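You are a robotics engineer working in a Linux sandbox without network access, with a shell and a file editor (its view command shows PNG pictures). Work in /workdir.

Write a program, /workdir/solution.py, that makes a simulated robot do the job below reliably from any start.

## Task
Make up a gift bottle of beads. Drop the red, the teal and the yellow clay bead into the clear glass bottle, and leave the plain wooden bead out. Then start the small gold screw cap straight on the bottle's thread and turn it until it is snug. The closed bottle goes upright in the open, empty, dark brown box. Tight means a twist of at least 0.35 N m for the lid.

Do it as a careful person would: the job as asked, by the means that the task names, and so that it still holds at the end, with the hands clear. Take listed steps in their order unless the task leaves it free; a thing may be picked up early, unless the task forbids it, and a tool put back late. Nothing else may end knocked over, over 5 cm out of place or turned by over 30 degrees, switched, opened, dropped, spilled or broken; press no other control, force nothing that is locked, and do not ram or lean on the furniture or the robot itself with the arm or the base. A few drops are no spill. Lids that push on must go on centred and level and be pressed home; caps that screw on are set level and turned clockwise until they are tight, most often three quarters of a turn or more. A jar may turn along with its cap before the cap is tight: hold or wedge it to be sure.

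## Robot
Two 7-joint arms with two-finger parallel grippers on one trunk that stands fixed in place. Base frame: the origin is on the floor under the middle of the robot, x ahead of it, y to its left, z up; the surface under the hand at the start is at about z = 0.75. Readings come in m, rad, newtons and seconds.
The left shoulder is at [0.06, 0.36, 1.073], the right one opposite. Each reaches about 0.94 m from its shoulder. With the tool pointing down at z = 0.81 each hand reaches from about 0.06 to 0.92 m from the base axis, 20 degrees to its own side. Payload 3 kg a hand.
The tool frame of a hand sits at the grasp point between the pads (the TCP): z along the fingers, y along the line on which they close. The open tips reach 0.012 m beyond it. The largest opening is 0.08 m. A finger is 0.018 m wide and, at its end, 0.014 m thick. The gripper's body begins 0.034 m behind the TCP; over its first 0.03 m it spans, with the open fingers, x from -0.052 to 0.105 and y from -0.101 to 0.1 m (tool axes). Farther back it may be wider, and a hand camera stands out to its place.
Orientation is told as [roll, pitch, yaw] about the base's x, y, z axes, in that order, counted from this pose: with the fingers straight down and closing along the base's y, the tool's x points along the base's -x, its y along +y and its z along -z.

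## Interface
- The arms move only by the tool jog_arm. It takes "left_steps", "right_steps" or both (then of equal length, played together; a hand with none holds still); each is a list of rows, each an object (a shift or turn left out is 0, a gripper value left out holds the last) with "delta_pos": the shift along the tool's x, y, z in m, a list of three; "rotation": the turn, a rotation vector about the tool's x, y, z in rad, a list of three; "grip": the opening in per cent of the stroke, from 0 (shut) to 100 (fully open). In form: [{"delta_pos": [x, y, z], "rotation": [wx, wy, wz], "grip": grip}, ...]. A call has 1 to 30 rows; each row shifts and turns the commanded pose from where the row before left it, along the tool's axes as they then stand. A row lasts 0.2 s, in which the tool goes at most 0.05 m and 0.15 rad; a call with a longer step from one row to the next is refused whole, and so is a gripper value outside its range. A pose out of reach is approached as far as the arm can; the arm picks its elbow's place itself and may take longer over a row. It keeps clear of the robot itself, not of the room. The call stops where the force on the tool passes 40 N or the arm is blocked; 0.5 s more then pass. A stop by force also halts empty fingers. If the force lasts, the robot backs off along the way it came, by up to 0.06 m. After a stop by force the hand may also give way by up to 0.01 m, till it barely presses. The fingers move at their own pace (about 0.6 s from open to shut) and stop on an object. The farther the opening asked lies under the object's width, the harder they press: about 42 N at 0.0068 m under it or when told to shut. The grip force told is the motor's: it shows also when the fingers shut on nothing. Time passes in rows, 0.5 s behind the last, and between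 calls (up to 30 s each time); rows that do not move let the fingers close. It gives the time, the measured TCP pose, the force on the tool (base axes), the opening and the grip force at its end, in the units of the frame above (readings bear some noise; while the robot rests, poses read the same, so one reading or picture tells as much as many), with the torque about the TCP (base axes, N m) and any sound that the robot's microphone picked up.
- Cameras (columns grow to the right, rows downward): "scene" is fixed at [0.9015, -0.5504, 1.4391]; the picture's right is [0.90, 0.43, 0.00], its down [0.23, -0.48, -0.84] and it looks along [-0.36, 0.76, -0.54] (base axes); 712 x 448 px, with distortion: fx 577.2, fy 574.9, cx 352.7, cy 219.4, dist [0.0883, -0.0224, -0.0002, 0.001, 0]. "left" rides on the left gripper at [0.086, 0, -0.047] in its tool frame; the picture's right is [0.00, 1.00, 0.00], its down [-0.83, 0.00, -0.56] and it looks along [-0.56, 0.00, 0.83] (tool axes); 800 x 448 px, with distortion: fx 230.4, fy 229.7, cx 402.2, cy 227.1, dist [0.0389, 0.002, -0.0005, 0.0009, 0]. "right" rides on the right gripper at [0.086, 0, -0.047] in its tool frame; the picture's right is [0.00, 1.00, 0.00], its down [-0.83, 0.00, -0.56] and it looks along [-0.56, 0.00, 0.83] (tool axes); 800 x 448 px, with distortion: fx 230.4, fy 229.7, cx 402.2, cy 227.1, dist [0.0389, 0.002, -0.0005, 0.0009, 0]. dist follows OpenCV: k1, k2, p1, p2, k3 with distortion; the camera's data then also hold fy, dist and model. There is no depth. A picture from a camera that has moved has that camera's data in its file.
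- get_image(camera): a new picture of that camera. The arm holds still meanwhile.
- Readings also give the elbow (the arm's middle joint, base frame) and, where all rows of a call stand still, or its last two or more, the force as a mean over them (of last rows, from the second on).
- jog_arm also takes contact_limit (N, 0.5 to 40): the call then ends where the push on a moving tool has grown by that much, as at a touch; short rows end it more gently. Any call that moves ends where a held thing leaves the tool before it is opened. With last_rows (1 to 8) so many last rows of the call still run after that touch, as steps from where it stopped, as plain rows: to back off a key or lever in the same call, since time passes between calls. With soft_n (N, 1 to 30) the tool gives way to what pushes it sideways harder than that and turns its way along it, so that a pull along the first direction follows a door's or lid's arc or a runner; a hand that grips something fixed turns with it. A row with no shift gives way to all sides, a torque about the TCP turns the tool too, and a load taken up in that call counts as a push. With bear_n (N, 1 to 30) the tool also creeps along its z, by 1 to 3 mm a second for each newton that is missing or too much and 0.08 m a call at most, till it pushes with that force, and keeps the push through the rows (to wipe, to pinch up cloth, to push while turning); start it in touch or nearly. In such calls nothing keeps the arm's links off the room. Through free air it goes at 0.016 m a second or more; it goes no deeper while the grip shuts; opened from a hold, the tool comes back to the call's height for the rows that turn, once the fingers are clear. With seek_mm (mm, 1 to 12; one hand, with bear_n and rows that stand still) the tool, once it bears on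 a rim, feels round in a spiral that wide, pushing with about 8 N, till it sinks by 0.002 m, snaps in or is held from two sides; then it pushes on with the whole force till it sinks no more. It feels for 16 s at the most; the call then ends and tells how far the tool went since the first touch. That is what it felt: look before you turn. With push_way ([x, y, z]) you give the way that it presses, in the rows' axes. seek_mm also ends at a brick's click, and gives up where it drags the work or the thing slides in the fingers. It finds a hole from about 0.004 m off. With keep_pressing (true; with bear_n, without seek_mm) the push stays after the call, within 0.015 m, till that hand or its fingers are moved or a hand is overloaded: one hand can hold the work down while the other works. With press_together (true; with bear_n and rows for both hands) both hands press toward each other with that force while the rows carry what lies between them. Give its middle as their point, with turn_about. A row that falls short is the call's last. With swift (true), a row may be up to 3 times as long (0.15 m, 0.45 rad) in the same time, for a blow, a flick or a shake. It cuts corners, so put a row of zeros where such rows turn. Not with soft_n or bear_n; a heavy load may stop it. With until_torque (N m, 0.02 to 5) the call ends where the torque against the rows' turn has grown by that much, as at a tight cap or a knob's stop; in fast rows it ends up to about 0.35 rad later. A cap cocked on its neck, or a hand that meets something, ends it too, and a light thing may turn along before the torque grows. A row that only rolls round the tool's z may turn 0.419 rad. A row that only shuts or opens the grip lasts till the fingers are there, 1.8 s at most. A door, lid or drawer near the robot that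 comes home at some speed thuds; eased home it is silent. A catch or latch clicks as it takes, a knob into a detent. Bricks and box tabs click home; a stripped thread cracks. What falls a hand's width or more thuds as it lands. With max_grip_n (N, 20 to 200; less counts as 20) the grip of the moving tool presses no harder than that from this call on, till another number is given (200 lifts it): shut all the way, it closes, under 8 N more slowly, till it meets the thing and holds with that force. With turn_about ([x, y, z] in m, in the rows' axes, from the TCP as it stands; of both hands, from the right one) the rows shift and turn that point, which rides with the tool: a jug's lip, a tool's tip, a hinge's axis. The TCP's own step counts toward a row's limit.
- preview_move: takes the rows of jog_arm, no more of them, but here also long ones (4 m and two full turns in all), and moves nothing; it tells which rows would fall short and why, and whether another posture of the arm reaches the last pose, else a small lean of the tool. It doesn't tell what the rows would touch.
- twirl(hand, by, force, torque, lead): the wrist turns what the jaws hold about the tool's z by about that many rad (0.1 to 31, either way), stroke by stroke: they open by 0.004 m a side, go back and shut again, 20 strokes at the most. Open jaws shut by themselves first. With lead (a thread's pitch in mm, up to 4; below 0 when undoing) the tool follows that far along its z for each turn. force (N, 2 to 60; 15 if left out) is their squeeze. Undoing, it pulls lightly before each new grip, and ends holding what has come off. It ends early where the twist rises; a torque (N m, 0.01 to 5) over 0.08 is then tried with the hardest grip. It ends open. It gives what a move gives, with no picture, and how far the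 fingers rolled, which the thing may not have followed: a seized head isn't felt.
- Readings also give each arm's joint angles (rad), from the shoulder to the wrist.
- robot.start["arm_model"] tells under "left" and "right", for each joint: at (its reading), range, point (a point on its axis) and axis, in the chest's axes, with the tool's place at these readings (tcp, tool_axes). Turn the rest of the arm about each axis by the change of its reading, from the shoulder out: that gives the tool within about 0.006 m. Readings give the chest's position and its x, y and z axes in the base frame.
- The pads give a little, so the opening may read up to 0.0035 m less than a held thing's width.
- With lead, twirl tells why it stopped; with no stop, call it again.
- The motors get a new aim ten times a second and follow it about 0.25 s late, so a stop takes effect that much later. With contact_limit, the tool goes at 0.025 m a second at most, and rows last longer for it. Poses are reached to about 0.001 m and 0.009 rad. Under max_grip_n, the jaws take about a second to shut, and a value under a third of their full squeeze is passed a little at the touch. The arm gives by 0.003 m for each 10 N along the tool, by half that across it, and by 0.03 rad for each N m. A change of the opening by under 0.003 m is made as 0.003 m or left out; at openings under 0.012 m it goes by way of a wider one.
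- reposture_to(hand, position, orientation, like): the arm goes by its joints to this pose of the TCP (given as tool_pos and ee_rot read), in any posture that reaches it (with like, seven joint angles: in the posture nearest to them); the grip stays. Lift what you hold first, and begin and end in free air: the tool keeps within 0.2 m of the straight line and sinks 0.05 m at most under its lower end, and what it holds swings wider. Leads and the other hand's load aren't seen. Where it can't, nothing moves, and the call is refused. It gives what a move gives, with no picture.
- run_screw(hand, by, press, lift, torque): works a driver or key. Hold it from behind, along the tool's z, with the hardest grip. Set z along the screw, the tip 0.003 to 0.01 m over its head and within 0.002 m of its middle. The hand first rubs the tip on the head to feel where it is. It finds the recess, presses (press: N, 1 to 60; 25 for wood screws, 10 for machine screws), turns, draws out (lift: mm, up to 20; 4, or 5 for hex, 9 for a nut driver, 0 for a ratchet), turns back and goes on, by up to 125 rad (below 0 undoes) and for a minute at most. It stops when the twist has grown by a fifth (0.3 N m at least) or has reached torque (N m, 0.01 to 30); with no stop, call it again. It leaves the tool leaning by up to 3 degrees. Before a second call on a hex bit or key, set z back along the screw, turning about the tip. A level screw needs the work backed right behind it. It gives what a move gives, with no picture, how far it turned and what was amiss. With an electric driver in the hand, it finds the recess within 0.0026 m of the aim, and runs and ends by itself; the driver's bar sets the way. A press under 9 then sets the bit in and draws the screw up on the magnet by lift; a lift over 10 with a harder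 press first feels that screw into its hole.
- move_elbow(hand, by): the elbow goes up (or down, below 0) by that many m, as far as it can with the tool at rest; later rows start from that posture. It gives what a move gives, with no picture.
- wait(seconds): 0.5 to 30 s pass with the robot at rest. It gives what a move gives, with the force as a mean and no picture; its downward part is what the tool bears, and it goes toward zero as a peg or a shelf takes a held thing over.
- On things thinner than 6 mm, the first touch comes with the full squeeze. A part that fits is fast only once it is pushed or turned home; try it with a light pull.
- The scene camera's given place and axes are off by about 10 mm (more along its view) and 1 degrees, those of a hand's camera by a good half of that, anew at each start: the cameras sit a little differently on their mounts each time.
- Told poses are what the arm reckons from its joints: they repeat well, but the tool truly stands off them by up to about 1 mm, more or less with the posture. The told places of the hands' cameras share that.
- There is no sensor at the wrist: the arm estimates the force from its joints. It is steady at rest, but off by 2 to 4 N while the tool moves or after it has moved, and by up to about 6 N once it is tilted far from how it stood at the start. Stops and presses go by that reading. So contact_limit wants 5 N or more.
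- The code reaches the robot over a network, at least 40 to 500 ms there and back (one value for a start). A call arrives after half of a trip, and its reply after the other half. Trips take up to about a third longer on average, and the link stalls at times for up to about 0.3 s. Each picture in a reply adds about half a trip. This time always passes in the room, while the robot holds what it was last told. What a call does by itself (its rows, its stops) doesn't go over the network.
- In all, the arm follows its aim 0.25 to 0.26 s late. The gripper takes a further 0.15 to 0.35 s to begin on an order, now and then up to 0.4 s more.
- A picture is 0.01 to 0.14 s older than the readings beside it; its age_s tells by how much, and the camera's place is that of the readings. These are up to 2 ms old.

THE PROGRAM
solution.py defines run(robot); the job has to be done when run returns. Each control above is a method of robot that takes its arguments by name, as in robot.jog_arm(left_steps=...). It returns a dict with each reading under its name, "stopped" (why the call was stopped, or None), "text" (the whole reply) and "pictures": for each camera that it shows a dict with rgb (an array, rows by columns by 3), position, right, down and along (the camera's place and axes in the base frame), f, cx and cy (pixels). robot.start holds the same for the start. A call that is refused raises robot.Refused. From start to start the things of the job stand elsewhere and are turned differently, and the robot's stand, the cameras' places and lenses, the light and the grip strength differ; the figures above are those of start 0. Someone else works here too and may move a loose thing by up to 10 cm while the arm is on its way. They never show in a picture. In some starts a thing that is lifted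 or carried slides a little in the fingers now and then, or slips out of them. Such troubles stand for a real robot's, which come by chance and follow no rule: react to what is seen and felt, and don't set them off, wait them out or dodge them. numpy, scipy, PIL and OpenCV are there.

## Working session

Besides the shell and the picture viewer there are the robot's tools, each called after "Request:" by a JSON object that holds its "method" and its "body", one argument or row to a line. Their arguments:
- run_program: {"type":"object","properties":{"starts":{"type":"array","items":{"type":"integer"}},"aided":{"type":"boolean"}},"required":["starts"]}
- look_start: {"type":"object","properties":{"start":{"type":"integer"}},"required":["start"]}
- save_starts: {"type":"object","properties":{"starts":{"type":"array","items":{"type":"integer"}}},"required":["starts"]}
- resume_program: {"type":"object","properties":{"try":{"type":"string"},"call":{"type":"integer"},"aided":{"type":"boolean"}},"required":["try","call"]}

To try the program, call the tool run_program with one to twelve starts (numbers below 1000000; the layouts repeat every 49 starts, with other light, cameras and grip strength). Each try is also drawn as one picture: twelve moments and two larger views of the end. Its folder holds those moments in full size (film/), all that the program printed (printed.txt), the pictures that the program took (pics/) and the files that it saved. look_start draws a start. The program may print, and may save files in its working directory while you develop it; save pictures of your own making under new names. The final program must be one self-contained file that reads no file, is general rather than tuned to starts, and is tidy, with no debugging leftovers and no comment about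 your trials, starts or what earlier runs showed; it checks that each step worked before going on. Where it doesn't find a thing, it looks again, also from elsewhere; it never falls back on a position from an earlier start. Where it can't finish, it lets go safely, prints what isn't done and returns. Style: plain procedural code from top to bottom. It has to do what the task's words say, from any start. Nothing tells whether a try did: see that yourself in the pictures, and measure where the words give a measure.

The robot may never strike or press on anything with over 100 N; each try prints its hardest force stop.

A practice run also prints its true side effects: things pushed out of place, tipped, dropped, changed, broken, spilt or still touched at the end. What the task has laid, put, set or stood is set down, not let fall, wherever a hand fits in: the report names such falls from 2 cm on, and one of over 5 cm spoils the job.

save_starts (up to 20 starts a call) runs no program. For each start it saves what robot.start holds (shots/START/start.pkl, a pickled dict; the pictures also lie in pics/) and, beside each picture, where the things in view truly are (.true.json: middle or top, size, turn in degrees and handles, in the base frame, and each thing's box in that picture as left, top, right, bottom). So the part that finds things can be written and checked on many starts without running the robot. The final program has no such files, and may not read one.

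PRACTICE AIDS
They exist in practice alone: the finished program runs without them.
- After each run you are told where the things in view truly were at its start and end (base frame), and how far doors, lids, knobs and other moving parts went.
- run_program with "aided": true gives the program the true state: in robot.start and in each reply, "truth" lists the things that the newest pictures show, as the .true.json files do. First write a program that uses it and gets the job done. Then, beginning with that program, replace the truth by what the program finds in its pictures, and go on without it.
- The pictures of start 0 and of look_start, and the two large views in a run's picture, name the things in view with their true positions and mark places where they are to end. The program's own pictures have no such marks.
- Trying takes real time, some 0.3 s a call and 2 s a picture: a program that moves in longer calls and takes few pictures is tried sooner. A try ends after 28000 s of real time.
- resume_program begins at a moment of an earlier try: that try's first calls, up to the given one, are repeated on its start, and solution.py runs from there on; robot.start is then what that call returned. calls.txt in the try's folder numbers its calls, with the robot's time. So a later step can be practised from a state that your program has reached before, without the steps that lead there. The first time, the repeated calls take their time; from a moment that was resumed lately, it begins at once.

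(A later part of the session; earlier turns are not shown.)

```bash
cd /workdir && wc -l dev/src.py && sed -n 1,420p dev/src.py
```

```text
990 dev/src.py
"""Drop three clay beads into a glass bottle, screw its cap on and stand it in the gift box.

A pose is (x, y, z, yaw, lean): with a lean of 0 the fingers point straight down, and a lean tips
them toward the heading given by yaw, about the line on which they close.
"""
import warnings
import pickle  #D

import cv2
import numpy as np
from scipy.optimize import least_squares
from scipy.spatial.transform import Rotation

TABLE = 0.75
HOVER = 0.93                  # at this height of the TCP a hand passes over the bottle
SIDE = {"left": 1, "right": -1}
DOWN = np.diag([-1.0, 1.0, -1.0])
ZONE = (np.array([0.5, -0.66]), np.array([0.9, 0.6]))      # where things are looked for
CELL = 0.002
SURVEY = [(0.56, 0.32, 1.06, 0), (0.60, 0.22, 0.98, 0.9), (0.62, 0.10, 0.98, -0.9),
          (0.60, 0.0, 1.06, 0), (0.70, 0.14, 1.06, 0)]     # left hand; mirrored for the right

# Colours are log(R/G) and log(B/G) less those of the table, each with its tolerance.
BEADS = {"red bead": (0.69, 0.55, 0.25, 0.2), "teal bead": (-0.83, 0.58, 0.3, 0.2),
         "yellow bead": (-0.2, -0.24, 0.1, 0.22)}
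GOLD = (-0.05, 0.0, 0.16, 0.3)
BROWN = (0.1, 0.25, 0.2, 0.2)
# The least match that counts as a sighting.
SURE = {"bottle": 0.4, "closed bottle": 0.45, "cap": 0.48, "box": 0.3, **dict.fromkeys(BEADS, 0.7)}

# Half length, half width, corner radius and height of each thing.
SHAPE = {"bottle": (0, 0, 0.033, 0.128), "closed bottle": (0, 0, 0.033, 0.132),
         "cap": (0, 0, 0.02, 0.016), "box": (0.05, 0.0375, 0, 0.03),
         **dict.fromkeys(BEADS, (0, 0, 0.0105, 0.016))}
# Height of the TCP over the table, opening on the way in, width held and squeeze.
GRASP = {"bottle": (0.122, 0.066, 0.035, 200), "cap": (0.0155, 0.06, 0.0385, 200),
         "closed bottle": (0.124, 0.066, 0.0385, 200),
         **dict.fromkeys(BEADS, (0.0145, 0.036, 0.018, 20))}
RING = 0.1108                 # height of the gold ring round the bottle's neck
RIM = TABLE + 0.128
TWIST = 0.5                   # aimed at, in N m, to be well over the 0.35 asked for

state = {}                    # the newest readings
last_yaw = {"left": 0.0, "right": 0.0}
mount = {"left": np.zeros(6), "right": np.zeros(6)}        # how each camera sits off its place
place = {}                    # name: (x, y, yaw) of the things that stand on the table
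held = {}                     # hand: (name, the pose at which it was gripped)
table = {}                    # its front edge, and the distance of each cell from other things
LOG = []  #D
def note(*a):  #D
    print("%5.0f" % state["time_s"], *[np.round(x, 4).tolist() if isinstance(x, (np.ndarray, float, list)) else str(x)[:110] for x in a], file=open("notes.txt", "a"))  #D
def true_of(name):  #D
    ts = state.get("truth") or []  #D
    key = {"bottle": "gift bottle", "closed bottle": "gift bottle", "cap": "lid", "box": "kraft gift box"}.get(name, "clay bead")  #D
    ts = [t for t in ts if t["name"] == key]  #D
    if not ts or name not in place: return ""  #D
    t = min(ts, key=lambda t: np.linalg.norm(t["centre"][:2] - place[name][:2]))  #D
    return "err " + str(((place[name][:2] - t["centre"][:2]) * 1e3).round(1).tolist())  #D


# ---------------------------------------------------------------- moving

def heading(angle):
    return np.array([np.cos(angle), np.sin(angle)])


def wrap(angle):
    return (angle + np.pi) % (2 * np.pi) - np.pi


def tool_axes(yaw, lean):
    return Rotation.from_euler("yz", [-lean, yaw]).as_matrix() @ DOWN


def measured_axes(hand):
    return Rotation.from_euler("xyz", state[hand + "_ee_rot"]).as_matrix() @ DOWN


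def pose(hand):
    """The measured pose, with the yaw counted on through whole turns."""
    axes = measured_axes(hand)
    yaw = last_yaw[hand] + wrap(np.arctan2(-axes[0, 1], axes[1, 1]) - last_yaw[hand])
    return np.r_[state[hand + "_tool_pos"], yaw, np.arctan2(axes[:2, 2] @ heading(yaw), -axes[2, 2])]


def at_height(goal, z):
    return np.r_[goal[:2], z, goal[3:]]


def jog(robot, hand, rows, **options):
    """Plays the rows; tells whether they ran to their end."""
    state.update(robot.jog_arm(**{hand + "_steps": rows}, **options))
    if state["stopped"] and not options: note("STOP", hand, state["stopped"])  #D
    return not state["stopped"]


def move(robot, hand, goal, pace=0.04, **options):
    """Goes straight to the goal, by at most pace in a row; tells whether nothing stopped it."""
    start, axes = pose(hand), measured_axes(hand)
    way = goal - start
    roll = Rotation.from_matrix(axes @ tool_axes(*start[3:]).T).as_rotvec()
    turn = np.hypot(*way[3:]) + np.linalg.norm(roll)
    count = int(np.ceil(max(np.linalg.norm(way[:3]) / pace, turn / 0.14, 1)))
    for first in range(0, count, 30):
        shares = np.arange(first + 1, min(first + 30, count) + 1) / count
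        rows = []
        for share in shares:
            after = (Rotation.from_rotvec(roll * (1 - share)).as_matrix()
                     @ tool_axes(*(start + way * share)[3:]))
            rows.append({"delta_pos": (axes.T @ way[:3] / count).tolist(),
                         "rotation": Rotation.from_matrix(axes.T @ after).as_rotvec().tolist()})
            axes = after
        last_yaw[hand] = start[3] + way[3] * shares.mean()
        if not jog(robot, hand, rows, **options):
            return False
    return True


def reach(robot, hand, goal, pace=0.04):
    """Moves through free air and takes up what is left of the way; tells whether it got there."""
    for _ in range(3):
        if np.all(np.abs(goal - pose(hand)) < [0.0005, 0.0005, 0.0008, 0.01, 0.01]):
            break
        if not move(robot, hand, goal, pace):
            return False
    ok = np.all(np.abs(goal - pose(hand)) < [0.003, 0.003, 0.003, 0.04, 0.04])
    if not ok: note("SHORT", hand, goal, pose(hand), state[hand + "_joint angles"])  #D
    return ok


def travel(robot, hand, goal, pace=0.04):
    """Rises clear of the things on the table, then goes to the goal."""
    here = pose(hand)
    if here[2] < HOVER - 0.005 and not move(robot, hand, at_height(here, HOVER), pace):
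        return False
    return reach(robot, hand, goal, pace)


def feel(robot, hand, goal, limit=8):
    """Moves slowly and stops at a touch; tells how far short of the goal the hand is."""
    move(robot, hand, goal, pace=0.006, contact_limit=limit)
    return np.linalg.norm(goal[:3] - pose(hand)[:3])


def park(robot, hand):
    goal = np.array([0.45, 0.4 * SIDE[hand], 1.1, 0, 0])
    if hand not in held and np.linalg.norm(goal - pose(hand)) > 0.05:
        travel(robot, hand, goal)


def other(hand):
    return "right" if hand == "left" else "left"


def open_to(robot, hand, gap):
    held.pop(hand, None)
    if abs(state[hand + "_finger_gap"] - gap) > 0.002:
        jog(robot, hand, [{"grip": gap / 0.0008}, {}])


def shut(robot, hand, squeeze=200):
    jog(robot, hand, [{"grip": 0}, {}, {}], max_grip_n=squeeze)


def holds(hand, name):
    return abs(state[hand + "_finger_gap"] - GRASP[name][2]) < 0.0055


# ---------------------------------------------------------------- seeing

def set_mount(view, offset):
    view["eye"] = view["told eye"] + view["told axes"] @ offset[:3]
    view["axes"] = view["told axes"] @ Rotation.from_rotvec(offset[3:]).as_matrix()


def project(view, points):
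    lens = view["lens"]
    seen = (points - view["eye"]) @ view["axes"]
    depth = np.maximum(seen[..., 2], 1e-3)
    x, y = np.clip(seen[..., 0] / depth, -4, 4), np.clip(seen[..., 1] / depth, -4, 4)
    k1, k2, p1, p2, k3 = lens["dist"]
    r2 = np.minimum(x * x + y * y, 5.0)
    gain = 1 + r2 * (k1 + r2 * (k2 + r2 * k3))
    column = (x * gain + 2 * p1 * x * y + p2 * (r2 + 2 * x * x)) * lens["f"] + lens["cx"]
    row = (y * gain + p1 * (r2 + 2 * y * y) + 2 * p2 * x * y) * lens["fy"] + lens["cy"]
    return np.stack([column, row], -1).astype(np.float32)


def sample(view, points):
    """Brightness and colour at a grid of points; NaN where they aren't seen."""
    return cv2.remap(view["tone"], project(view, points), None, cv2.INTER_LINEAR,
                     borderValue=(np.nan,) * 3)


def blank(view, points):
    """Blanks out the part of the picture that a convex body with these corners covers."""
    mask = np.zeros(view["tone"].shape[:2], np.uint8)
    cv2.fillConvexPoly(mask, cv2.convexHull(project(view, points).astype(np.int32)), 1)
    view["tone"][mask > 0] = np.nan


def blank_bottle(view, xy, foot):
    blank(view, np.vstack([np.r_[xy, foot + z] + radius * spokes(16)
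                           for z, radius in ((0, 0.036), (0.092, 0.036), (0.134, 0.023))]))


def plane(low, high, step, z):
    x, y = np.meshgrid(np.arange(low[0], high[0], step), np.arange(low[1], high[1], step),
                       indexing="ij")
    return np.dstack([x, y, np.full_like(x, z)])


def patch(centre, size, step, z):
    return plane(centre[:2] - size, centre[:2] + size + step / 2, step, z)


def spokes(count):
    return np.c_[heading(np.arange(count) * 2 * np.pi / count).T, np.zeros(count)]


def steepness(view, points):
    ray = view["eye"] - points
    return ray[..., 2] / np.linalg.norm(ray, axis=-1)


def take_view(robot, hand):
    """A picture from that hand, without the hand itself, in tones relative to the table's."""
    reply = robot.get_image(camera=hand)  #D
    state["truth"] = reply.get("truth")  #D
    picture = reply["pictures"][hand]  #D
    #F picture = robot.get_image(camera=hand)["pictures"][hand]
    red, green, blue = cv2.split(np.log(picture["rgb"].astype(np.float32) + 8))
    view = {"hand": hand, "lens": picture, "tone": np.dstack([green, red - green, blue - green]),
            "told eye": np.array(picture["position"]),
            "told axes": np.array([picture["right"], picture["down"], picture["along"]]).T}
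    set_mount(view, np.zeros(6))
    finger = np.array([(x, y + state[hand + "_finger_gap"] / 2, z) for x in (-0.013, 0.013)
                       for y, z in ((-0.006, 0.018), (0.022, 0.018), (-0.004, -0.034), (0.04, -0.02))])
    body = np.array([(0.03, y, z) for y in (-0.1, 0, 0.1) for z in (-0.027, -0.06)])
    for part in (finger, finger * [1, -1, 1], body):
        blank(view, pose(hand)[:3] + part @ measured_axes(hand).T)
    set_mount(view, mount[hand])
    grid = plane((0.56, -0.6), (0.77, 0.6), 0.004, TABLE)
    view["tone"] -= np.nanmedian(sample(view, grid)[steepness(view, grid) > 0.45], 0)
    LOG.append(dict({k: x for k, x in view.items() if k != "tone"}, truth=state["truth"], pose=pose(hand), gap=state[hand + "_finger_gap"], place=dict(place), held=dict(held), mount=mount[hand], t=state["time_s"]))  #D
    return view


def likeness(tone, colour):
    off = ((tone[..., 1] - colour[0]) / colour[2]) ** 2 + ((tone[..., 2] - colour[1]) / colour[3]) ** 2
    return np.nan_to_num(np.exp(-off ** 2))


def ring_mean(image, inner, outer, step):
    """The mean over a ring round each cell."""
    size = int(outer / step) + 1
    radius = np.hypot(*np.mgrid[-size:size + 1, -size:size + 1]) * step
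    kernel = ((radius >= inner) & (radius <= outer)).astype(np.float32)
    return cv2.filter2D(image, -1, kernel / kernel.sum(), borderType=cv2.BORDER_REPLICATE)


def peak(view, grid, score):
    score = np.where(steepness(view, grid) > 0.5, score, 0)
    index = np.unravel_index(score.argmax(), score.shape)
    return grid[index], float(score[index])


def contrast(view, points, way):
    return np.nan_to_num(sample(view, points + way) - sample(view, points - way))


def find_bead(view, low, high, colour):
    """A round spot of the bead's colour, with none of that colour round it."""
    grid = plane(low - 0.022, high + 0.022, 0.001, TABLE + 0.008)
    tone = sample(view, grid)
    like = likeness(tone, colour)
    score = (ring_mean(like, 0, 0.008, 0.001)
             - 2 * ring_mean(like + np.isnan(tone[..., 0]), 0.017, 0.022, 0.001))
    point, score = peak(view, grid[22:-22, 22:-22], score[22:-22, 22:-22])
    weight = like * (np.linalg.norm(grid - point, axis=2) < 0.022) + 1e-12
    return np.r_[np.average(grid.reshape(-1, 3), 0, weight.ravel()), 0], score


def ring_match(view, grid, count):
    score = 0
    for way in spokes(count):
        inner, ring, outer = [sample(view, grid + radius * way) @ [1.0, 0, 1]
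                              for radius in (0.0145, 0.0185, 0.0225)]
        score = score + np.nan_to_num(np.tanh((np.minimum(inner, outer) - ring) / 0.12))
    return score / count


def find_bottle(view, low, high):
    """The gold ring at the neck: a thin circle with less blue than the glass beside it."""
    grid = plane(low, high, 0.002, TABLE + RING)
    grid = patch(peak(view, grid, ring_match(view, grid, 20))[0], 0.003, 0.0002, TABLE + RING)
    point, score = peak(view, grid, cv2.GaussianBlur(ring_match(view, grid, 60), (0, 0), 2))
    return np.r_[point, 0], score


def cap_match(view, grid, count, width):
    score = 0
    for way in spokes(count):
        step = contrast(view, grid + 0.0195 * way, width * way)
        score = (score + 0.6 * np.tanh(step[..., 1] / 0.04)
                 + 0.4 * np.tanh(np.hypot(step[..., 0], step[..., 2]) / 0.15))
    return score / count


def find_cap(view, low, high, top):
    """An even gold disc, less red than its own wall and the table."""
    grid = plane(low, high, 0.002, top - 0.0022)
    tone = sample(view, grid)
    gold = ring_mean(likeness(tone, GOLD), 0, 0.015, 0.002)
    tone = np.nan_to_num(tone)
    uneven = (ring_mean(tone ** 2, 0, 0.015, 0.002) - ring_mean(tone, 0, 0.015, 0.002) ** 2).sum(2)
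    point, score = peak(view, grid, gold * np.exp(-uneven / 0.12 ** 2) * cap_match(view, grid, 20, 0.003))
    grid = patch(point, 0.004, 0.00025, point[2])
    point, _ = peak(view, grid, cv2.GaussianBlur(cap_match(view, grid, 48, 0.0018), (0, 0), 2))
    return np.r_[point, 0], score


def box_match(view, grid, yaw, width):
    """The rim is darker within than without; the outline is bluer within than the table."""
    score = 0
    for wall in range(4):
        way = np.r_[heading(yaw + wall * np.pi / 2), 0]
        out, half = SHAPE["box"][wall % 2], SHAPE["box"][1 - wall % 2]
        facing = (view["eye"] - grid.mean((0, 1))) @ way > out
        for along in np.linspace(-0.85, 0.85, 6) * half:
            points = grid + out * way + along * np.cross([0, 0, 1], way)
            rim = contrast(view, points - facing * 0.002 * way, width * way)[..., 0]
            outline = contrast(view, points - [0, 0, facing * 0.029], width * way)[..., 2]
            score = score + np.tanh(rim / 0.6) - np.tanh(outline / 0.3)
    return score / 48


def fit_box(view, point, yaw, stages):
    for size, step, turn, count, width in stages:
        grid = patch(point, size, step, TABLE + 0.029)
        fits = [(*peak(view, grid, box_match(view, grid, angle, width)), angle)
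                for angle in yaw + np.linspace(-turn, turn, count)]
        point, score, yaw = max(fits, key=lambda fit: fit[1])
    return np.r_[point, yaw], score


def find_box(view, low, high):
    grid = plane(low, high, 0.003, TABLE + 0.029)
    tone = sample(view, grid)
    dark = likeness(tone, BROWN) * (tone[..., 0] < -0.25)
    point, share = peak(view, grid, ring_mean(dark, 0, 0.036, 0.003))
    found, score = fit_box(view, point, 0, [(0.027, 0.003, np.pi / 2, 19, 0.005),
                                            (0.005, 0.0005, 0.12, 9, 0.003),
                                            (0.0015, 0.00025, 0.03, 7, 0.0025)])
    return found, share * score


def find(view, name, near=None, size=0.14):
    """The best match for that thing, as (x, y, z, yaw), and how good it is."""
    low, high = ZONE if near is None else (near[:2] - size, near[:2] + size)
    if name in BEADS:
        return find_bead(view, low, high, BEADS[name])
    if name in ("cap", "closed bottle"):
        return find_cap(view, low, high, TABLE + SHAPE[name][3])
    return find_bottle(view, low, high) if name == "bottle" else find_box(view, low, high)


def spot(view, name):
    """Looks for a thing at its known place, then round about; notes where it is."""
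    for size, least in ((0.016, 0.8 * SURE[name]), (0.14, SURE[name])):
        found, score = find(view, name, place[name], size)
        if score > least:
            moved = np.linalg.norm(found[:2] - place[name][:2])  #D
            place[name] = found[[0, 1, 3]]
            note("see", name, place[name], "s %.2f d %.1f" % (score, moved * 1e3), true_of(name))  #D
            return True
    note("MISS", name, "%.2f" % score)  #D
    return False


def survey_views(robot, hand, shift=0.0):
    park(robot, other(hand))
    open_to(robot, hand, 0.08)
    for x, y, z, yaw in SURVEY:
        if travel(robot, hand, np.array([x + shift, y * SIDE[hand], z, yaw * SIDE[hand], 0])):
            yield take_view(robot, hand)


def agreeing(views, name):
    """The largest group of sightings at one place, each as (view, ray in the camera, find)."""
    sightings = [(view, *find(view, name)) for view in views]
    sightings = [one for one in sightings if one[2] > SURE[name]]
    groups = [[b for b in sightings if np.linalg.norm(a[1][:2] - b[1][:2]) < 0.03] for a in sightings]
    group = max(groups, key=lambda group: sum(one[2] for one in group), default=[])
    return [(view, (found[:3] - view["eye"]) @ view["axes"], found) for view, found, _ in group]


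def landing(view, ray, found):
    """Where a sighting's ray meets the thing's height, and the weight that this deserves."""
    way = view["axes"] @ ray
    length = np.linalg.norm(way)
    point = view["eye"] + way * (found[2] - view["eye"][2]) / way[2]
    return point[:2], (way[2] / length) ** 2 / (0.002 * length)


def mount_misfit(offsets, views, tracks):
    for view in views:
        set_mount(view, offsets[:6] if view["hand"] == "left" else offsets[6:])
    misfit = [offsets / np.tile([0.005] * 3 + [0.01] * 3, 2)]
    for track in tracks.values():
        means = []
        for hand in SIDE:
            landings = [landing(*one) for one in track if one[0]["hand"] == hand]
            if landings:
                points, weights = map(np.array, zip(*landings))
                means.append(np.average(points, 0, weights ** 2))
                misfit.append(((points - means[-1]) * weights[:, None]).ravel())
        if len(means) == 2:
            misfit.append((means[0] - means[1]) / 0.0013)
    return np.concatenate(misfit)
```

```bash
cd /workdir && sed -n 420,900p dev/src.py
```

```text
    return np.concatenate(misfit)


def map_table(views):
    """Finds the table's front edge and whatever lies on it besides the things of the job."""
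    grid = plane(ZONE[0] - 0.06, ZONE[1] + 0.06, CELL, TABLE + 0.006)
    layers = []
    for view in views:
        if "bottle" in place:
            blank_bottle(view, place["bottle"][:2], TABLE)
        layers.append(np.where(steepness(view, grid)[..., None] > 0.5, sample(view, grid), np.nan))
    tone = np.nanmedian(layers, 0)
    floor = np.nanmedian(tone[:80, :, 1], 1) > 0.1
    table["edge"] = grid[np.flatnonzero(floor).max(initial=0), 0, 0]
    tone = np.nan_to_num(tone).astype(np.float32)
    tone[grid[..., 0] < table["edge"] + 0.012] = 0
    ground = (cv2.medianBlur(np.clip(128 + 100 * tone, 0, 255).astype(np.uint8), 61) - 128.0) / 100
    busy = np.linalg.norm((cv2.GaussianBlur(tone, (0, 0), 1) - ground) / [0.4, 0.07, 0.08], axis=2) > 1.3
    for name in place:
        busy &= distance_to(name, grid) > (0.02 if name in ("box", "cap") else 0.01)
    busy = cv2.morphologyEx(busy.astype(np.uint8), cv2.MORPH_OPEN, np.ones((5, 5), np.uint8))
    table["room"] = cv2.distanceTransform(1 - busy, cv2.DIST_L2, 5) * CELL
    cv2.imwrite("map.png", np.vstack([np.clip(128 + 150 * tone, 0, 255), np.dstack([np.clip(table["room"] * 4000, 0, 255)] * 3)]).astype("u1"))  #D


def survey(robot):
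    """Finds all things, and how the cameras sit from how their pictures agree on them."""
    views = []
    for shift in (0.0, 0.05):
        for hand in SIDE:
            views += survey_views(robot, hand, shift)
        tracks = {name: agreeing(views, name) for name in ("bottle", "cap", "box", *BEADS)}
        offsets = least_squares(mount_misfit, np.r_[mount["left"], mount["right"]], loss="soft_l1",
                                x_scale=0.005, args=(views, tracks)).x
        mount.update(left=offsets[:6], right=offsets[6:])
        misfit = mount_misfit(offsets, views, tracks)  #D
        note("survey", {n[:4]: len(t) for n, t in tracks.items()}, (offsets * 1e3).round(1), "rms %.2f" % misfit.std())  #D
        for view in views:
            set_mount(view, mount[view["hand"]])
        if all(len(track) > 1 for track in tracks.values()):
            break
    for name, track in tracks.items():
        if not track:
            raise RuntimeError(f"the {name} is nowhere to be seen")
        points, weights = map(np.array, zip(*[landing(*one) for one in track]))
        place[name] = np.r_[np.average(points, 0, weights ** 2), track[weights.argmax()][2][3]]
    map_table(views)
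    note("edge", float(table["edge"]))  #D


def search(robot, name):
    """Looks over the whole table for a thing that isn't where it was."""
    for hand in sorted(SIDE, key=lambda hand: distance_from(hand, place[name])):
        for view in survey_views(robot, hand):
            found, score = find(view, name)
            if score > SURE[name]:
                place[name] = found[[0, 1, 3]]
                note("found", name, place[name], "%.2f" % score, true_of(name))  #D
                return True
    return False


# ---------------------------------------------------------------- planning

def shoulder(hand):
    return np.array([0.06, 0.36 * SIDE[hand], 1.073])


def distance_from(hand, xy):
    return np.linalg.norm(xy[..., :2] - shoulder(hand)[:2], axis=-1)


def bearing(hand, xy):
    return np.arctan2(xy[1] - shoulder(hand)[1], xy[0] - shoulder(hand)[0])


def in_reach(hand, goal):
    """Whether the wrist stays well within the arm's length, and its last joint within its range."""
    fingers = tool_axes(*goal[3:])[:, 2]
    flange = goal[:3] - 0.21 * fingers - shoulder(hand)
    stretch = np.hypot(flange @ fingers, np.linalg.norm(np.cross(flange, fingers)) - 0.088)
    return stretch < 0.7 and -1.8 < (bearing(hand, goal) - goal[3]) * SIDE[hand] < 3.35


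def distance_to(name, points):
    """How far points lie beside a thing on the table."""
    along, offset = heading(place[name][2]), points[..., :2] - place[name][:2]
    beyond = np.abs(offset @ np.array([along, [-along[1], along[0]]]).T) - SHAPE[name][:2]
    return np.linalg.norm(np.maximum(beyond, 0), axis=-1) - SHAPE[name][2]


def room_at(points):
    cells = np.round((points[..., :2] - (ZONE[0] - 0.06)) / CELL).astype(int)
    cells = np.clip(cells, 0, np.array(table["room"].shape) - 1)
    return table["room"][cells[..., 0], cells[..., 1]]


def hand_points(gap, yaw, lean):
    """Points on the fingers, the gripper's body and the wrist, from the TCP in the base's axes."""
    fingers = [(x, side * (gap / 2 + y), z) for side in (1, -1) for x in (-0.009, 0.009)
               for y, z in ((0, 0.012), (0.014, 0.012), (0.017, 0), (0.024, -0.017))]
    body = [(x, y, z) for x in np.linspace(-0.052, 0.105, 9) for y in np.linspace(-0.1, 0.1, 11)
            for z in (-0.034, -0.09)]
    wrist = [point + [0, 0, z] for point in 0.052 * spokes(8) for z in (-0.13, -0.17, -0.21, -0.25)]
    return np.array(fingers + body + wrist) @ tool_axes(yaw, lean).T


def crowding(points, ignore):
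    """0 where the points keep well clear of all things, 1 or more where they touch one."""
    height = points[..., 2] - TABLE
    gaps = [(np.maximum(room_at(points), height - 0.008), 0.015, 1),
            (np.maximum(table["edge"] + 0.39 - points[..., 0], height - 0.25), 0.02, 2)]
    for name in place.keys() - set(ignore):
        gap = np.maximum(distance_to(name, points), height - SHAPE[name][3])
        gaps.append((gap, 0.025, 6) if "bottle" in name else (gap, 0.015, 2))
    return sum(weight * np.maximum(1 - gap.min(-1) / margin, 0) ** 2 for gap, margin, weight in gaps)


def poses_over(hand, xy, z):
    """For each yaw, the pose at that point which leans least and is still in reach."""
    for turn in np.arange(-4, 9.1, 0.25) * np.pi / 8:
        yaw = bearing(hand, xy) - SIDE[hand] * turn
        for lean in np.arange(0, 0.61, 0.05) * np.sign(np.cos(turn)):
            goal = np.array([xy[0], xy[1], z + 0.005 * abs(lean), yaw, lean])
            if in_reach(hand, goal) and in_reach(hand, at_height(goal, HOVER)):
                yield goal
                break


def grasp_cost(hand, goal, name):
    points = goal[:3] + hand_points(GRASP[name][1], *goal[3:])
    too_low = points[16:, 2].min() < TABLE + 0.012
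    return (crowding(points, [name]) + 20 * too_low + 3 * abs(goal[4])
            + 0.08 * abs(goal[3] - bearing(hand, goal)) + 2 * distance_from(hand, goal))


def plan_grasp(name, hands=tuple(SIDE)):
    choices = [(hand, goal) for hand in hands
               for goal in poses_over(hand, place[name], TABLE + GRASP[name][0])]
    if not choices:
        raise RuntimeError(f"the {name} is out of reach")
    return min(choices, key=lambda choice: grasp_cost(*choice, name))


def holding_pose(xy, swing):
    """The right hand, level and with its camera up, round the body of a bottle at xy."""
    way = bearing("right", xy) + swing
    return np.r_[xy[:2] - 0.002 * heading(way), TABLE + 0.0535, way - np.pi, 0.03 - np.pi / 2]


def plan_hold(xy):
    """The holding pose that has most room on its way in, and its crowding."""
    choices = []
    for swing in (0.8, 0.68, 0.92, 0.55, 1.05):
        goal = holding_pose(xy, swing)
        points = goal[:3] + hand_points(0.08, *goal[3:])
        points = np.vstack([points, points + np.r_[0.03 * heading(goal[3]), 0]])
        choices.append((crowding(points, ["bottle", "cap", *BEADS]), goal))
        if choices[-1][0] == 0:
            break
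    return min(choices, key=lambda choice: choice[0])


def free_ground(name, points):
    """How much room that thing would have round it at each of these points."""
    gaps = [room_at(points)] + [distance_to(rest, points) for rest in place if rest != name]
    return np.min(gaps, 0) - SHAPE[name][2]


def way_is_free(name, xy):
    return free_ground(name, np.linspace(place[name][:2], xy[:2], 60)).min() > 0.004


def spot_cost(name, xy):
    """How poor a place is for the bottle or the cap: too far for a hand, or too near other things."""
    stretch = max(distance_from(hand, xy) for hand in (SIDE if name == "bottle" else ["left"]))
    cost = (max(stretch - 0.755, 0) / 0.015) ** 2
    for rest in (["cap", *BEADS] if name == "bottle" else ["bottle"]):
        if rest in place:
            wanted = 0.135 if rest in BEADS else 0.16
            cost += (max(wanted - np.linalg.norm(place[rest][:2] - xy), 0) / 0.025) ** 2
    return cost + (2 * plan_hold(xy)[0] if name == "bottle" else 0)


def better_spot(name):
    """A free place that is clearly better than the one where the thing stands, or None."""
    best, least = None, spot_cost(name, place[name][:2]) - 1
    if least <= 0:
        return None
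    low, high = (table["edge"] + 0.055, -0.22), (table["edge"] + 0.25, 0.125)
    for xy in plane(low, high, 0.015, 0)[..., :2].reshape(-1, 2):
        room = free_ground(name, xy)
        if room > 0.012 and distance_from("left", xy) < 0.755:
            cost = (spot_cost(name, xy) + 0.5 * np.linalg.norm(xy - place[name][:2])
                    + 20 * max(0.03 - room, 0) + 0.6 * (not way_is_free(name, xy)))
            if cost < least:
                best, least = xy, cost
    return best


# ---------------------------------------------------------------- handling

def look_from(robot, hand, goal, name):
    """Looks for a thing from above its place, then from higher up and from the sides."""
    for ahead, up in ((0, 0), (0, 0.08), (-0.08, 0.08), (0.06, 0.08)):
        above = at_height(goal, HOVER + up) + np.r_[ahead * heading(goal[3]), 0, 0, 0]
        if up == 0 or in_reach(hand, above):
            travel(robot, hand, above)
            if spot(take_view(robot, hand), name):
                return True
    return False


def come_over(robot, hand, goal, name):
    """Brings an empty hand over a thing; tells whether the thing is where it was thought to be."""
    park(robot, other(hand))
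    open_to(robot, hand, GRASP.get(name, (0, 0.08))[1])
    before = place[name]
    if not look_from(robot, hand, goal, name) and not search(robot, name):
        raise RuntimeError(f"the {name} is nowhere to be seen")
    return np.linalg.norm(place[name][:2] - before[:2]) < 0.008


def grasp(robot, hand, goal, name):
    """Comes down on a thing and grips it; where that fails, opens and goes up again."""
    if reach(robot, hand, at_height(goal, HOVER)) and feel(robot, hand, goal) < 0.004:
        shut(robot, hand, GRASP[name][3])
        note("grasp", name, hand, goal, "gap", state[hand + "_finger_gap"], "F", state[hand + "_grasp_force"])  #D
        if holds(hand, name):
            held[hand] = (name, goal)
            return True
    note("GRASP FAILED", name, pose(hand), state["stopped"])  #D
    release(robot, hand, GRASP[name][1])
    return False


def release(robot, hand, gap):
    open_to(robot, hand, gap)
    here = pose(hand)
    move(robot, hand, at_height(here, max(here[2], HOVER)), pace=0.02)


def set_down(robot, hand, goal):
    """Lowers what the hand holds till it stands, and lets go."""
    feel(robot, hand, at_height(goal, goal[2] - 0.003), limit=6)
    note("set down", goal, pose(hand), state["stopped"])  #D
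    release(robot, hand, GRASP[held[hand][0]][1])


def make_room(robot, name):
    """Moves the bottle or the cap to where both can be worked on, if it doesn't stand there."""
    for _ in range(5):
        xy = better_spot(name)
        if xy is None:
            return
        hand, goal = plan_grasp(name)
        if not come_over(robot, hand, goal, name):
            continue
        goal[:2] = place[name][:2]
        there = np.r_[xy, goal[2:]]
        lift = goal[2] + (0.008 if way_is_free(name, xy) else 0.038)
        note("shift", name, "to", xy, "lift", lift - goal[2])  #D
        if not grasp(robot, hand, goal, name):
            continue
        if move(robot, hand, at_height(goal, lift), pace=0.01):
            reach(robot, hand, at_height(there, lift), pace=0.015)
        there[:2] = place[name][:2] = pose(hand)[:2]
        if holds(hand, name):
            set_down(robot, hand, there)
        else:
            release(robot, hand, 0.08)
        come_over(robot, hand, there, name)


# ---------------------------------------------------------------- the beads

def shows_inside(view, name):
    """Whether the bead's colour, paled by the glass, shows at the foot of the bottle."""
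    grid = patch(place["bottle"], 0.034, 0.001, TABLE + 0.014)
    _, red, blue = cv2.split(np.nan_to_num(sample(view, grid)))
    like = {"red bead": (red > 0.2) & (blue > 0.3), "teal bead": (red < -0.35) & (blue > 0.3),
            "yellow bead": (red < -0.13) & (red + 0.5 * blue < -0.13)}[name]
    share = ring_mean(like.astype(np.float32), 0, 0.006, 0.001)[distance_to("bottle", grid) < -0.006].max()
    note("inside", name, "%.2f" % share)  #D
    return share > 0.6


def drop_in(robot, hand, name):
    """Carries a gripped bead over the bottle's mouth and lets it go; tells whether it got there."""
    taken = held[hand][1]
    offset = tool_axes(*taken[3:]).T @ [0, 0, TABLE + 0.008 - taken[2]]
    for _ in range(4):
        goal = min(poses_over(hand, place["bottle"], RIM + 0.015), default=None,
                   key=lambda goal: 10 * abs(goal[4]) + abs(goal[3]))
        if goal is None:
            return False
        travel(robot, hand, at_height(goal, HOVER), pace=0.03)
        if not holds(hand, name) or not look_from(robot, hand, goal, "bottle"):
            return False
        if np.linalg.norm(place["bottle"][:2] - goal[:2]) < 0.008:
            goal[:2] = place["bottle"][:2] - (tool_axes(*goal[3:]) @ offset)[:2]
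            if (reach(robot, hand, at_height(goal, HOVER)) and feel(robot, hand, goal) < 0.003
                    and holds(hand, name)):
                release(robot, hand, GRASP[name][1])
                return True
    return False


def put_back(robot, hand):
    """Returns what a hand holds to where it was taken, or just opens the hand if it is lost."""
    name, taken = held[hand]
    if holds(hand, name):
        height = HOVER if taken[2] < RIM - 0.05 else max(pose(hand)[2], taken[2] + 0.038)
        move(robot, hand, at_height(pose(hand), height), pace=0.015)
        reach(robot, hand, at_height(taken, height), pace=0.015)
        set_down(robot, hand, taken)
    else:
        note("LOST", name, pose(hand))  #D
        release(robot, hand, 0.08)


def is_inside(robot, hand, name):
    """Looks into the bottle from up to three sides."""
    for yaw in (0, 1, -1):
        goal = min(poses_over(hand, place["bottle"], HOVER), default=None,
                   key=lambda goal: abs(goal[3] - yaw))
        if goal is not None and travel(robot, hand, goal):
            view = take_view(robot, hand)
            if spot(view, "bottle") and shows_inside(view, name):
                return True
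    return False


def add_bead(robot, name):
    for _ in range(8):
        make_room(robot, "bottle")
        hand, goal = plan_grasp(name)
        if not come_over(robot, hand, goal, name):
            continue
        goal[:2] = place[name][:2]
        if not grasp(robot, hand, goal, name):
            continue
        if not drop_in(robot, hand, name):
            put_back(robot, hand)
        if is_inside(robot, hand, name):
            del place[name]
            return
    raise RuntimeError(f"the {name} didn't get into the bottle")


# ---------------------------------------------------------------- the cap

def hold_bottle(robot):
    """Takes the bottle's body in the right hand, from the side, so that it can't turn."""
    goal = plan_hold(place["bottle"][:2])[1]
    back = goal + np.r_[0.03 * heading(goal[3]), 0, 0, 0]
    open_to(robot, "right", 0.08)
    move(robot, "right", at_height(pose("right"), 1.0))
    if not (reach(robot, "right", at_height(back, 0.97)) and reach(robot, "right", at_height(back, 0.85))
            and feel(robot, "right", back) < 0.004 and feel(robot, "right", goal) < 0.004):
        note("HOLD FAILED", pose("right"), goal, state["stopped"])  #D
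        return False
    shut(robot, "right")
    note("hold", goal, pose("right"), state["right_finger_gap"], state["right_grasp_force"])  #D
    return abs(state["right_finger_gap"] - 0.065) < 0.004


def leave_bottle(robot):
    """Opens the right hand if it lies level, draws it back and sets it upright again."""
    here = pose("right")
    if here[4] < -1:
        open_to(robot, "right", 0.08)
        back = here + np.r_[0.035 * heading(here[3]), 0.003, 0, 0]
        move(robot, "right", back, pace=0.01)
        move(robot, "right", at_height(back + np.r_[0.06 * heading(here[3]), 0, 0, 0], 1.0), pace=0.03)
        park(robot, "right")


def take_cap(robot):
    """Centres the cap with a first grip, then takes it with a second one across that."""
    upright = [goal for goal in poses_over("left", place["cap"], TABLE + GRASP["cap"][0]) if goal[4] == 0]
    pairs = list(zip(upright, upright[16:]))
    if not pairs:
        return False
    second, first = min(pairs, key=lambda pair: sum(grasp_cost("left", goal, "cap") for goal in pair))
    if not come_over(robot, "left", first, "cap"):
        return False
    first[:2] = second[:2] = place["cap"][:2]
    if not grasp(robot, "left", first, "cap"):
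        return False
    second[:2] = pose("left")[:2]
    release(robot, "left", GRASP["cap"][1])
    return grasp(robot, "left", second, "cap")


def turn_cap(robot, angle, limit):
    """Turns clockwise, pressing lightly; tells whether the twist rose by the limit."""
    for part in (angle / 2, angle / 2):
        last_yaw["left"] = pose("left")[3] - part / 2
        rows = [{"rotation": [0, 0, part / 24]}] * 24
        ran = jog(robot, "left", rows, bear_n=8, until_torque=limit)
        note("turn", pose("left"), state["left_ft_force"], twists(), state["left_finger_gap"], state["stopped"])  #D
        if not ran:
            return True
    return False


def twists():
    """The twist on the cap as each of the two hands feels it."""
    return np.array([state["left_ft_torque"][2], -state["right_ft_torque"][2]])


def regrip(robot, goal):
    open_to(robot, "left", 0.052)
    move(robot, "left", at_height(pose("left"), goal[2] + 0.004))
    reach(robot, "left", at_height(goal, goal[2] + 0.004))
    reach(robot, "left", goal)
    shut(robot, "left")


def tighten(robot):
    """Turns in small steps up to the twist aimed at; tells the twist that the hands then shed."""
    before = twists()
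    for _ in range(16):
        jog(robot, "left", [{"rotation": [0, 0, 0.04]}, {}, {}])
        if (twists() - before).mean() > TWIST + 0.05:
            break
    loaded = twists()
    open_to(robot, "left", 0.052)
    note("tighten", _, (loaded - before).round(2), (loaded - twists()).round(2), pose("left"))  #D
    return (loaded - twists()).mean()


def screw_on(robot):
    """Sets the held cap on the held bottle and turns it tight; tells whether that worked."""
    xy = place["bottle"][:2]
    travel(robot, "left", np.r_[xy, HOVER, pose("right")[3] + 1.9, 0], pace=0.03)
    if not holds("left", "cap") or not spot(take_view(robot, "left"), "bottle"):
        return False
    goal = np.r_[place["bottle"][:2], RIM + 0.003, bearing("left", xy) + 1.6, 0]
    if not reach(robot, "left", at_height(goal, HOVER)):
        return False
    feel(robot, "left", goal, limit=6)
    touch = pose("left")
    note("touch", touch, state["stopped"], state["left_finger_gap"])  #D
    if not holds("left", "cap"):
        return False
    if touch[2] > RIM + 0.0115:
        jog(robot, "left", [{}] * 3, bear_n=10, seek_mm=4)
        note("seek", pose("left"), (pose("left") - touch)[:3] * 1e3, state["stopped"], state["left_ft_force"])  #D
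        if touch[2] - pose("left")[2] < 0.004 and pose("left")[2] > RIM + 0.0115:
            return False
    goal[:2] = (goal[:2] + pose("left")[:2]) / 2
    for _ in range(4):
        risen = turn_cap(robot, 4.8, 0.25)
        regrip(robot, at_height(goal, RIM + 0.0035))
        if risen:
            twist = tighten(robot)
            if twist > TWIST - 0.08:
                return True
            regrip(robot, at_height(goal, RIM + 0.0035))
    return False


def close_bottle(robot):
    for _ in range(6):
        make_room(robot, "bottle")
        make_room(robot, "cap")
        hand, goal = plan_grasp("bottle", ["right"])
        if not come_over(robot, hand, goal, "bottle") or not take_cap(robot):
            continue
        taken = held["left"][1]
        travel(robot, "left", at_height(taken, HOVER), pace=0.03)
        aside = np.r_[place["bottle"][:2] + 0.2 * heading(1.6), HOVER, 0, 0]
        travel(robot, "left", aside, pace=0.03)
        closed = holds("left", "cap") and hold_bottle(robot) and screw_on(robot)
        if "left" in held:
            put_back(robot, "left")
        else:
            release(robot, "left", 0.066)
        if closed:
```

```bash
cd /workdir && sed -n 900,1000p dev/src.py; cat dev/build.py; cat dev/lv.py; ls runs; cat runs/018_start0/notes.txt | cut -c1-170 | head -70
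```

```text
        if closed:
            travel(robot, "left", aside)
        leave_bottle(robot)
        if closed:
            del place["cap"]
            place["closed bottle"] = place.pop("bottle")
            return
    raise RuntimeError("the cap didn't go on tight")


# ---------------------------------------------------------------- the box

def box_is_under(robot, foot):
    """Whether the near part of the box's rim shows in its place, round the bottle in the hand."""
    view = take_view(robot, "left")
    blank_bottle(view, pose("left")[:2], foot)
    found, score = fit_box(view, place["box"], place["box"][2], [(0.008, 0.0005, 0, 1, 0.003)])
    note("box under", (found[:2] - place["box"][:2]) * 1e3, score)  #D
    return score > 0.2 and np.linalg.norm(found[:2] - place["box"][:2]) < 0.007


def lower_into_box(robot, there, lift):
    """Lowers the bottle; where its foot meets the rim, tries a little to either side."""
    for shift in (0, 0.003, -0.003, 0.006, -0.006):
        goal = there + np.r_[shift * heading(place["box"][2] + np.pi / 2), 0, 0, 0]
        reach(robot, "left", at_height(goal, lift), pace=0.01)
        if not holds("left", "closed bottle") or (shift == 0 and not box_is_under(robot, TABLE + 0.04)):
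            return False
        feel(robot, "left", at_height(goal, there[2] - 0.002), limit=6)
        note("box down", shift, pose("left") - goal, state["stopped"])  #D
        if pose("left")[2] < there[2] + 0.014:
            release(robot, "left", 0.066)
            return True
        move(robot, "left", at_height(goal, lift), pace=0.01)
    return False


def is_boxed(robot, there):
    """Whether the cap shows at its full height over the middle of the box."""
    place["closed bottle"][:2] = pose("left")[:2]
    if not look_from(robot, "left", np.r_[pose("left")[:2], there[2:]], "closed bottle"):
        return False
    return distance_to("box", place["closed bottle"]) == 0 and box_is_under(robot, TABLE)


def box_bottle(robot):
    name = "closed bottle"
    for _ in range(6):
        choices = [goal for goal in poses_over("left", place["box"], TABLE + GRASP[name][0])
                   if in_reach("left", np.r_[place[name][:2], goal[2:]])]
        if not choices:
            raise RuntimeError("the box is out of reach")
        there = min(choices, key=lambda goal: 5 * abs(goal[4]) + 0.1 * abs(goal[3])
                    + abs(np.sin(goal[3] - place["box"][2])))
        goal = np.r_[place[name][:2], there[2:]]
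        if not come_over(robot, "left", there, "box") or not come_over(robot, "left", goal, name):
            continue
        there[:2], goal[:2] = place["box"][:2], place[name][:2]
        if not grasp(robot, "left", goal, name):
            continue
        lift = goal[2] + 0.04
        if move(robot, "left", at_height(goal, lift), pace=0.01):
            move(robot, "left", at_height(there, lift), pace=0.02)
        if not lower_into_box(robot, there, lift):
            put_back(robot, "left")
        if is_boxed(robot, there):
            return
    raise RuntimeError("the bottle didn't get into the box")


# ---------------------------------------------------------------- the job

def run(robot):
    warnings.filterwarnings("ignore", "All-NaN slice")
    state.update(robot.start)
    try:
        survey(robot)
        for name in BEADS:
            add_bead(robot, name)
        close_bottle(robot)
        box_bottle(robot)
        print("done")
    except (RuntimeError, robot.Refused) as trouble:
        print("not done:", trouble)
        for hand in list(held):
            put_back(robot, hand)
        leave_bottle(robot)
    finally:  #D
        pickle.dump(LOG, open("log.pkl", "wb"))  #D
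    for hand in SIDE:
        park(robot, hand)
import sys,re
s=open('dev/src.py').read()
if len(sys.argv)>1:
    s=''.join(l for l in s.splitlines(True) if not l.rstrip().endswith('#D')).replace('#F ','')
open('solution.py','w').write(s); compile(s,'solution.py','exec')
import pickle,sys,numpy as np,cv2
# lv.py run  t0 t1 | i i i
L=pickle.load(open(sys.argv[1]+'/log.pkl','rb'))
idx=[int(np.argmin([abs(l['t']-float(a)) for l in L])) for a in sys.argv[2:]]
ims=[]
for i in idx:
    im=L[i]['lens']['rgb'][...,::-1].copy(); cv2.putText(im,'%s %.0f %s'%(L[i]['hand'],L[i]['t'],np.round(L[i]['pose'],2)),(5,20),0,0.6,(0,0,255),2); ims.append(im)
if len(ims)%2: ims.append(ims[0]*0)
cv2.imwrite('dev/m.png',np.vstack([np.hstack(ims[i:i+2]) for i in range(0,len(ims),2)]))
003_start3
004_start3
005_start3
006_start3
007_start3
008_start3
009_start3
010_start3
011_start3
012_start3
013_start0
013_start2
013_start4
013_start5
014_start1
014_start58
014_start59
014_start6
014_start60
014_start61
014_start7
014_start8
015_start3
016_start3
017_start3
018_start0
018_start2
018_start5
018_start59
   40 survey {'bott': 1, 'cap': 9, 'box': 7, 'red ': 9, 'teal': 8, 'yell': 8} [2.2, 1.2, -6.6, -1.7, 10.6, 13.7, 0.6, -3.9, -4.2, 0.6, 11.0, -8.5] rms 0.44
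  100 survey {'bott': 4, 'cap': 17, 'box': 13, 'red ': 18, 'teal': 15, 'yell': 16} [1.3, 1.3, -7.4, -2.5, 12.4, 15.2, 0.4, -4.2, -4.1, -0.1, 11.2, -8.6] rms 0.43
  100 edge 0.51
  132 MISS bottle 0.00
  133 MISS bottle 0.00
  138 see bottle [0.8372, 0.0158, 0.0] s 0.43 d 0.4 err [0.2, -0.2]
  138 shift bottle to [0.595, -0.16] lift 0.008
  146 grasp bottle left [0.8372, 0.0158, 0.874, -0.0237, 0.4] gap 0.0334 F 41.8
  155 set down [0.5946, -0.1598, 0.874, -0.0237, 0.4] [0.5948, -0.1602, 0.8741, -0.0274, 0.4] stopped in row 2 (left hand): the force on the tool changed by as much as wa
  158 see bottle [0.5948, -0.1598, 0.0] s 0.68 d 0.2 err [-0.2, 0.2]
  163 see red bead [0.7323, 0.1265, 0.0] s 0.95 d 0.1 err [0.3, 0.5]
  174 grasp red bead left [0.7323, 0.1265, 0.7645, -0.3343, 0.0] gap 0.0198 F 20.1
  180 see bottle [0.5944, -0.1606, 0.0] s 0.58 d 0.9 err [-0.6, -0.6]
  188 see bottle [0.5946, -0.1604, 0.0] s 0.55 d 0.3 err [-0.4, -0.4]
  188 inside red bead 0.04
  191 see bottle [0.5946, -0.1606, 0.0] s 0.70 d 0.2 err [-0.4, -0.6]
  191 inside red bead 0.53
  194 see bottle [0.5952, -0.159, 0.0] s 0.66 d 1.7 err [0.2, 1.0]
  194 inside red bead 0.57
  200 MISS red bead 0.00
  203 MISS red bead 0.00
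  207 MISS red bead 0.01
  209 MISS red bead 0.00
  254 found red bead [0.6002, -0.1573, 0.0] 0.95 err [2.2, 1.7]
  260 see bottle [0.5948, -0.16, 0.0] s 0.60 d 1.1 err [-0.2, 0.0]
  260 shift bottle to [0.565, 0.08] lift 0.038
  267 grasp bottle right [0.5948, -0.16, 0.872, 0.3593, 0.0] gap 0.0334 F 41.4
  278 set down [0.5649, 0.0804, 0.872, 0.3593, 0.0] [0.5659, 0.0799, 0.8724, 0.354, -0.005] stopped in row 7 (right hand): the force on the tool changed by as much as was
  284 MISS bottle 0.21
  286 see bottle [0.5653, 0.0798, 0.0] s 0.47 d 0.7 err [0.3, 0.8]
  290 MISS red bead 0.00
  294 MISS red bead 0.00
  296 MISS red bead 0.00
  298 MISS red bead 0.00
```

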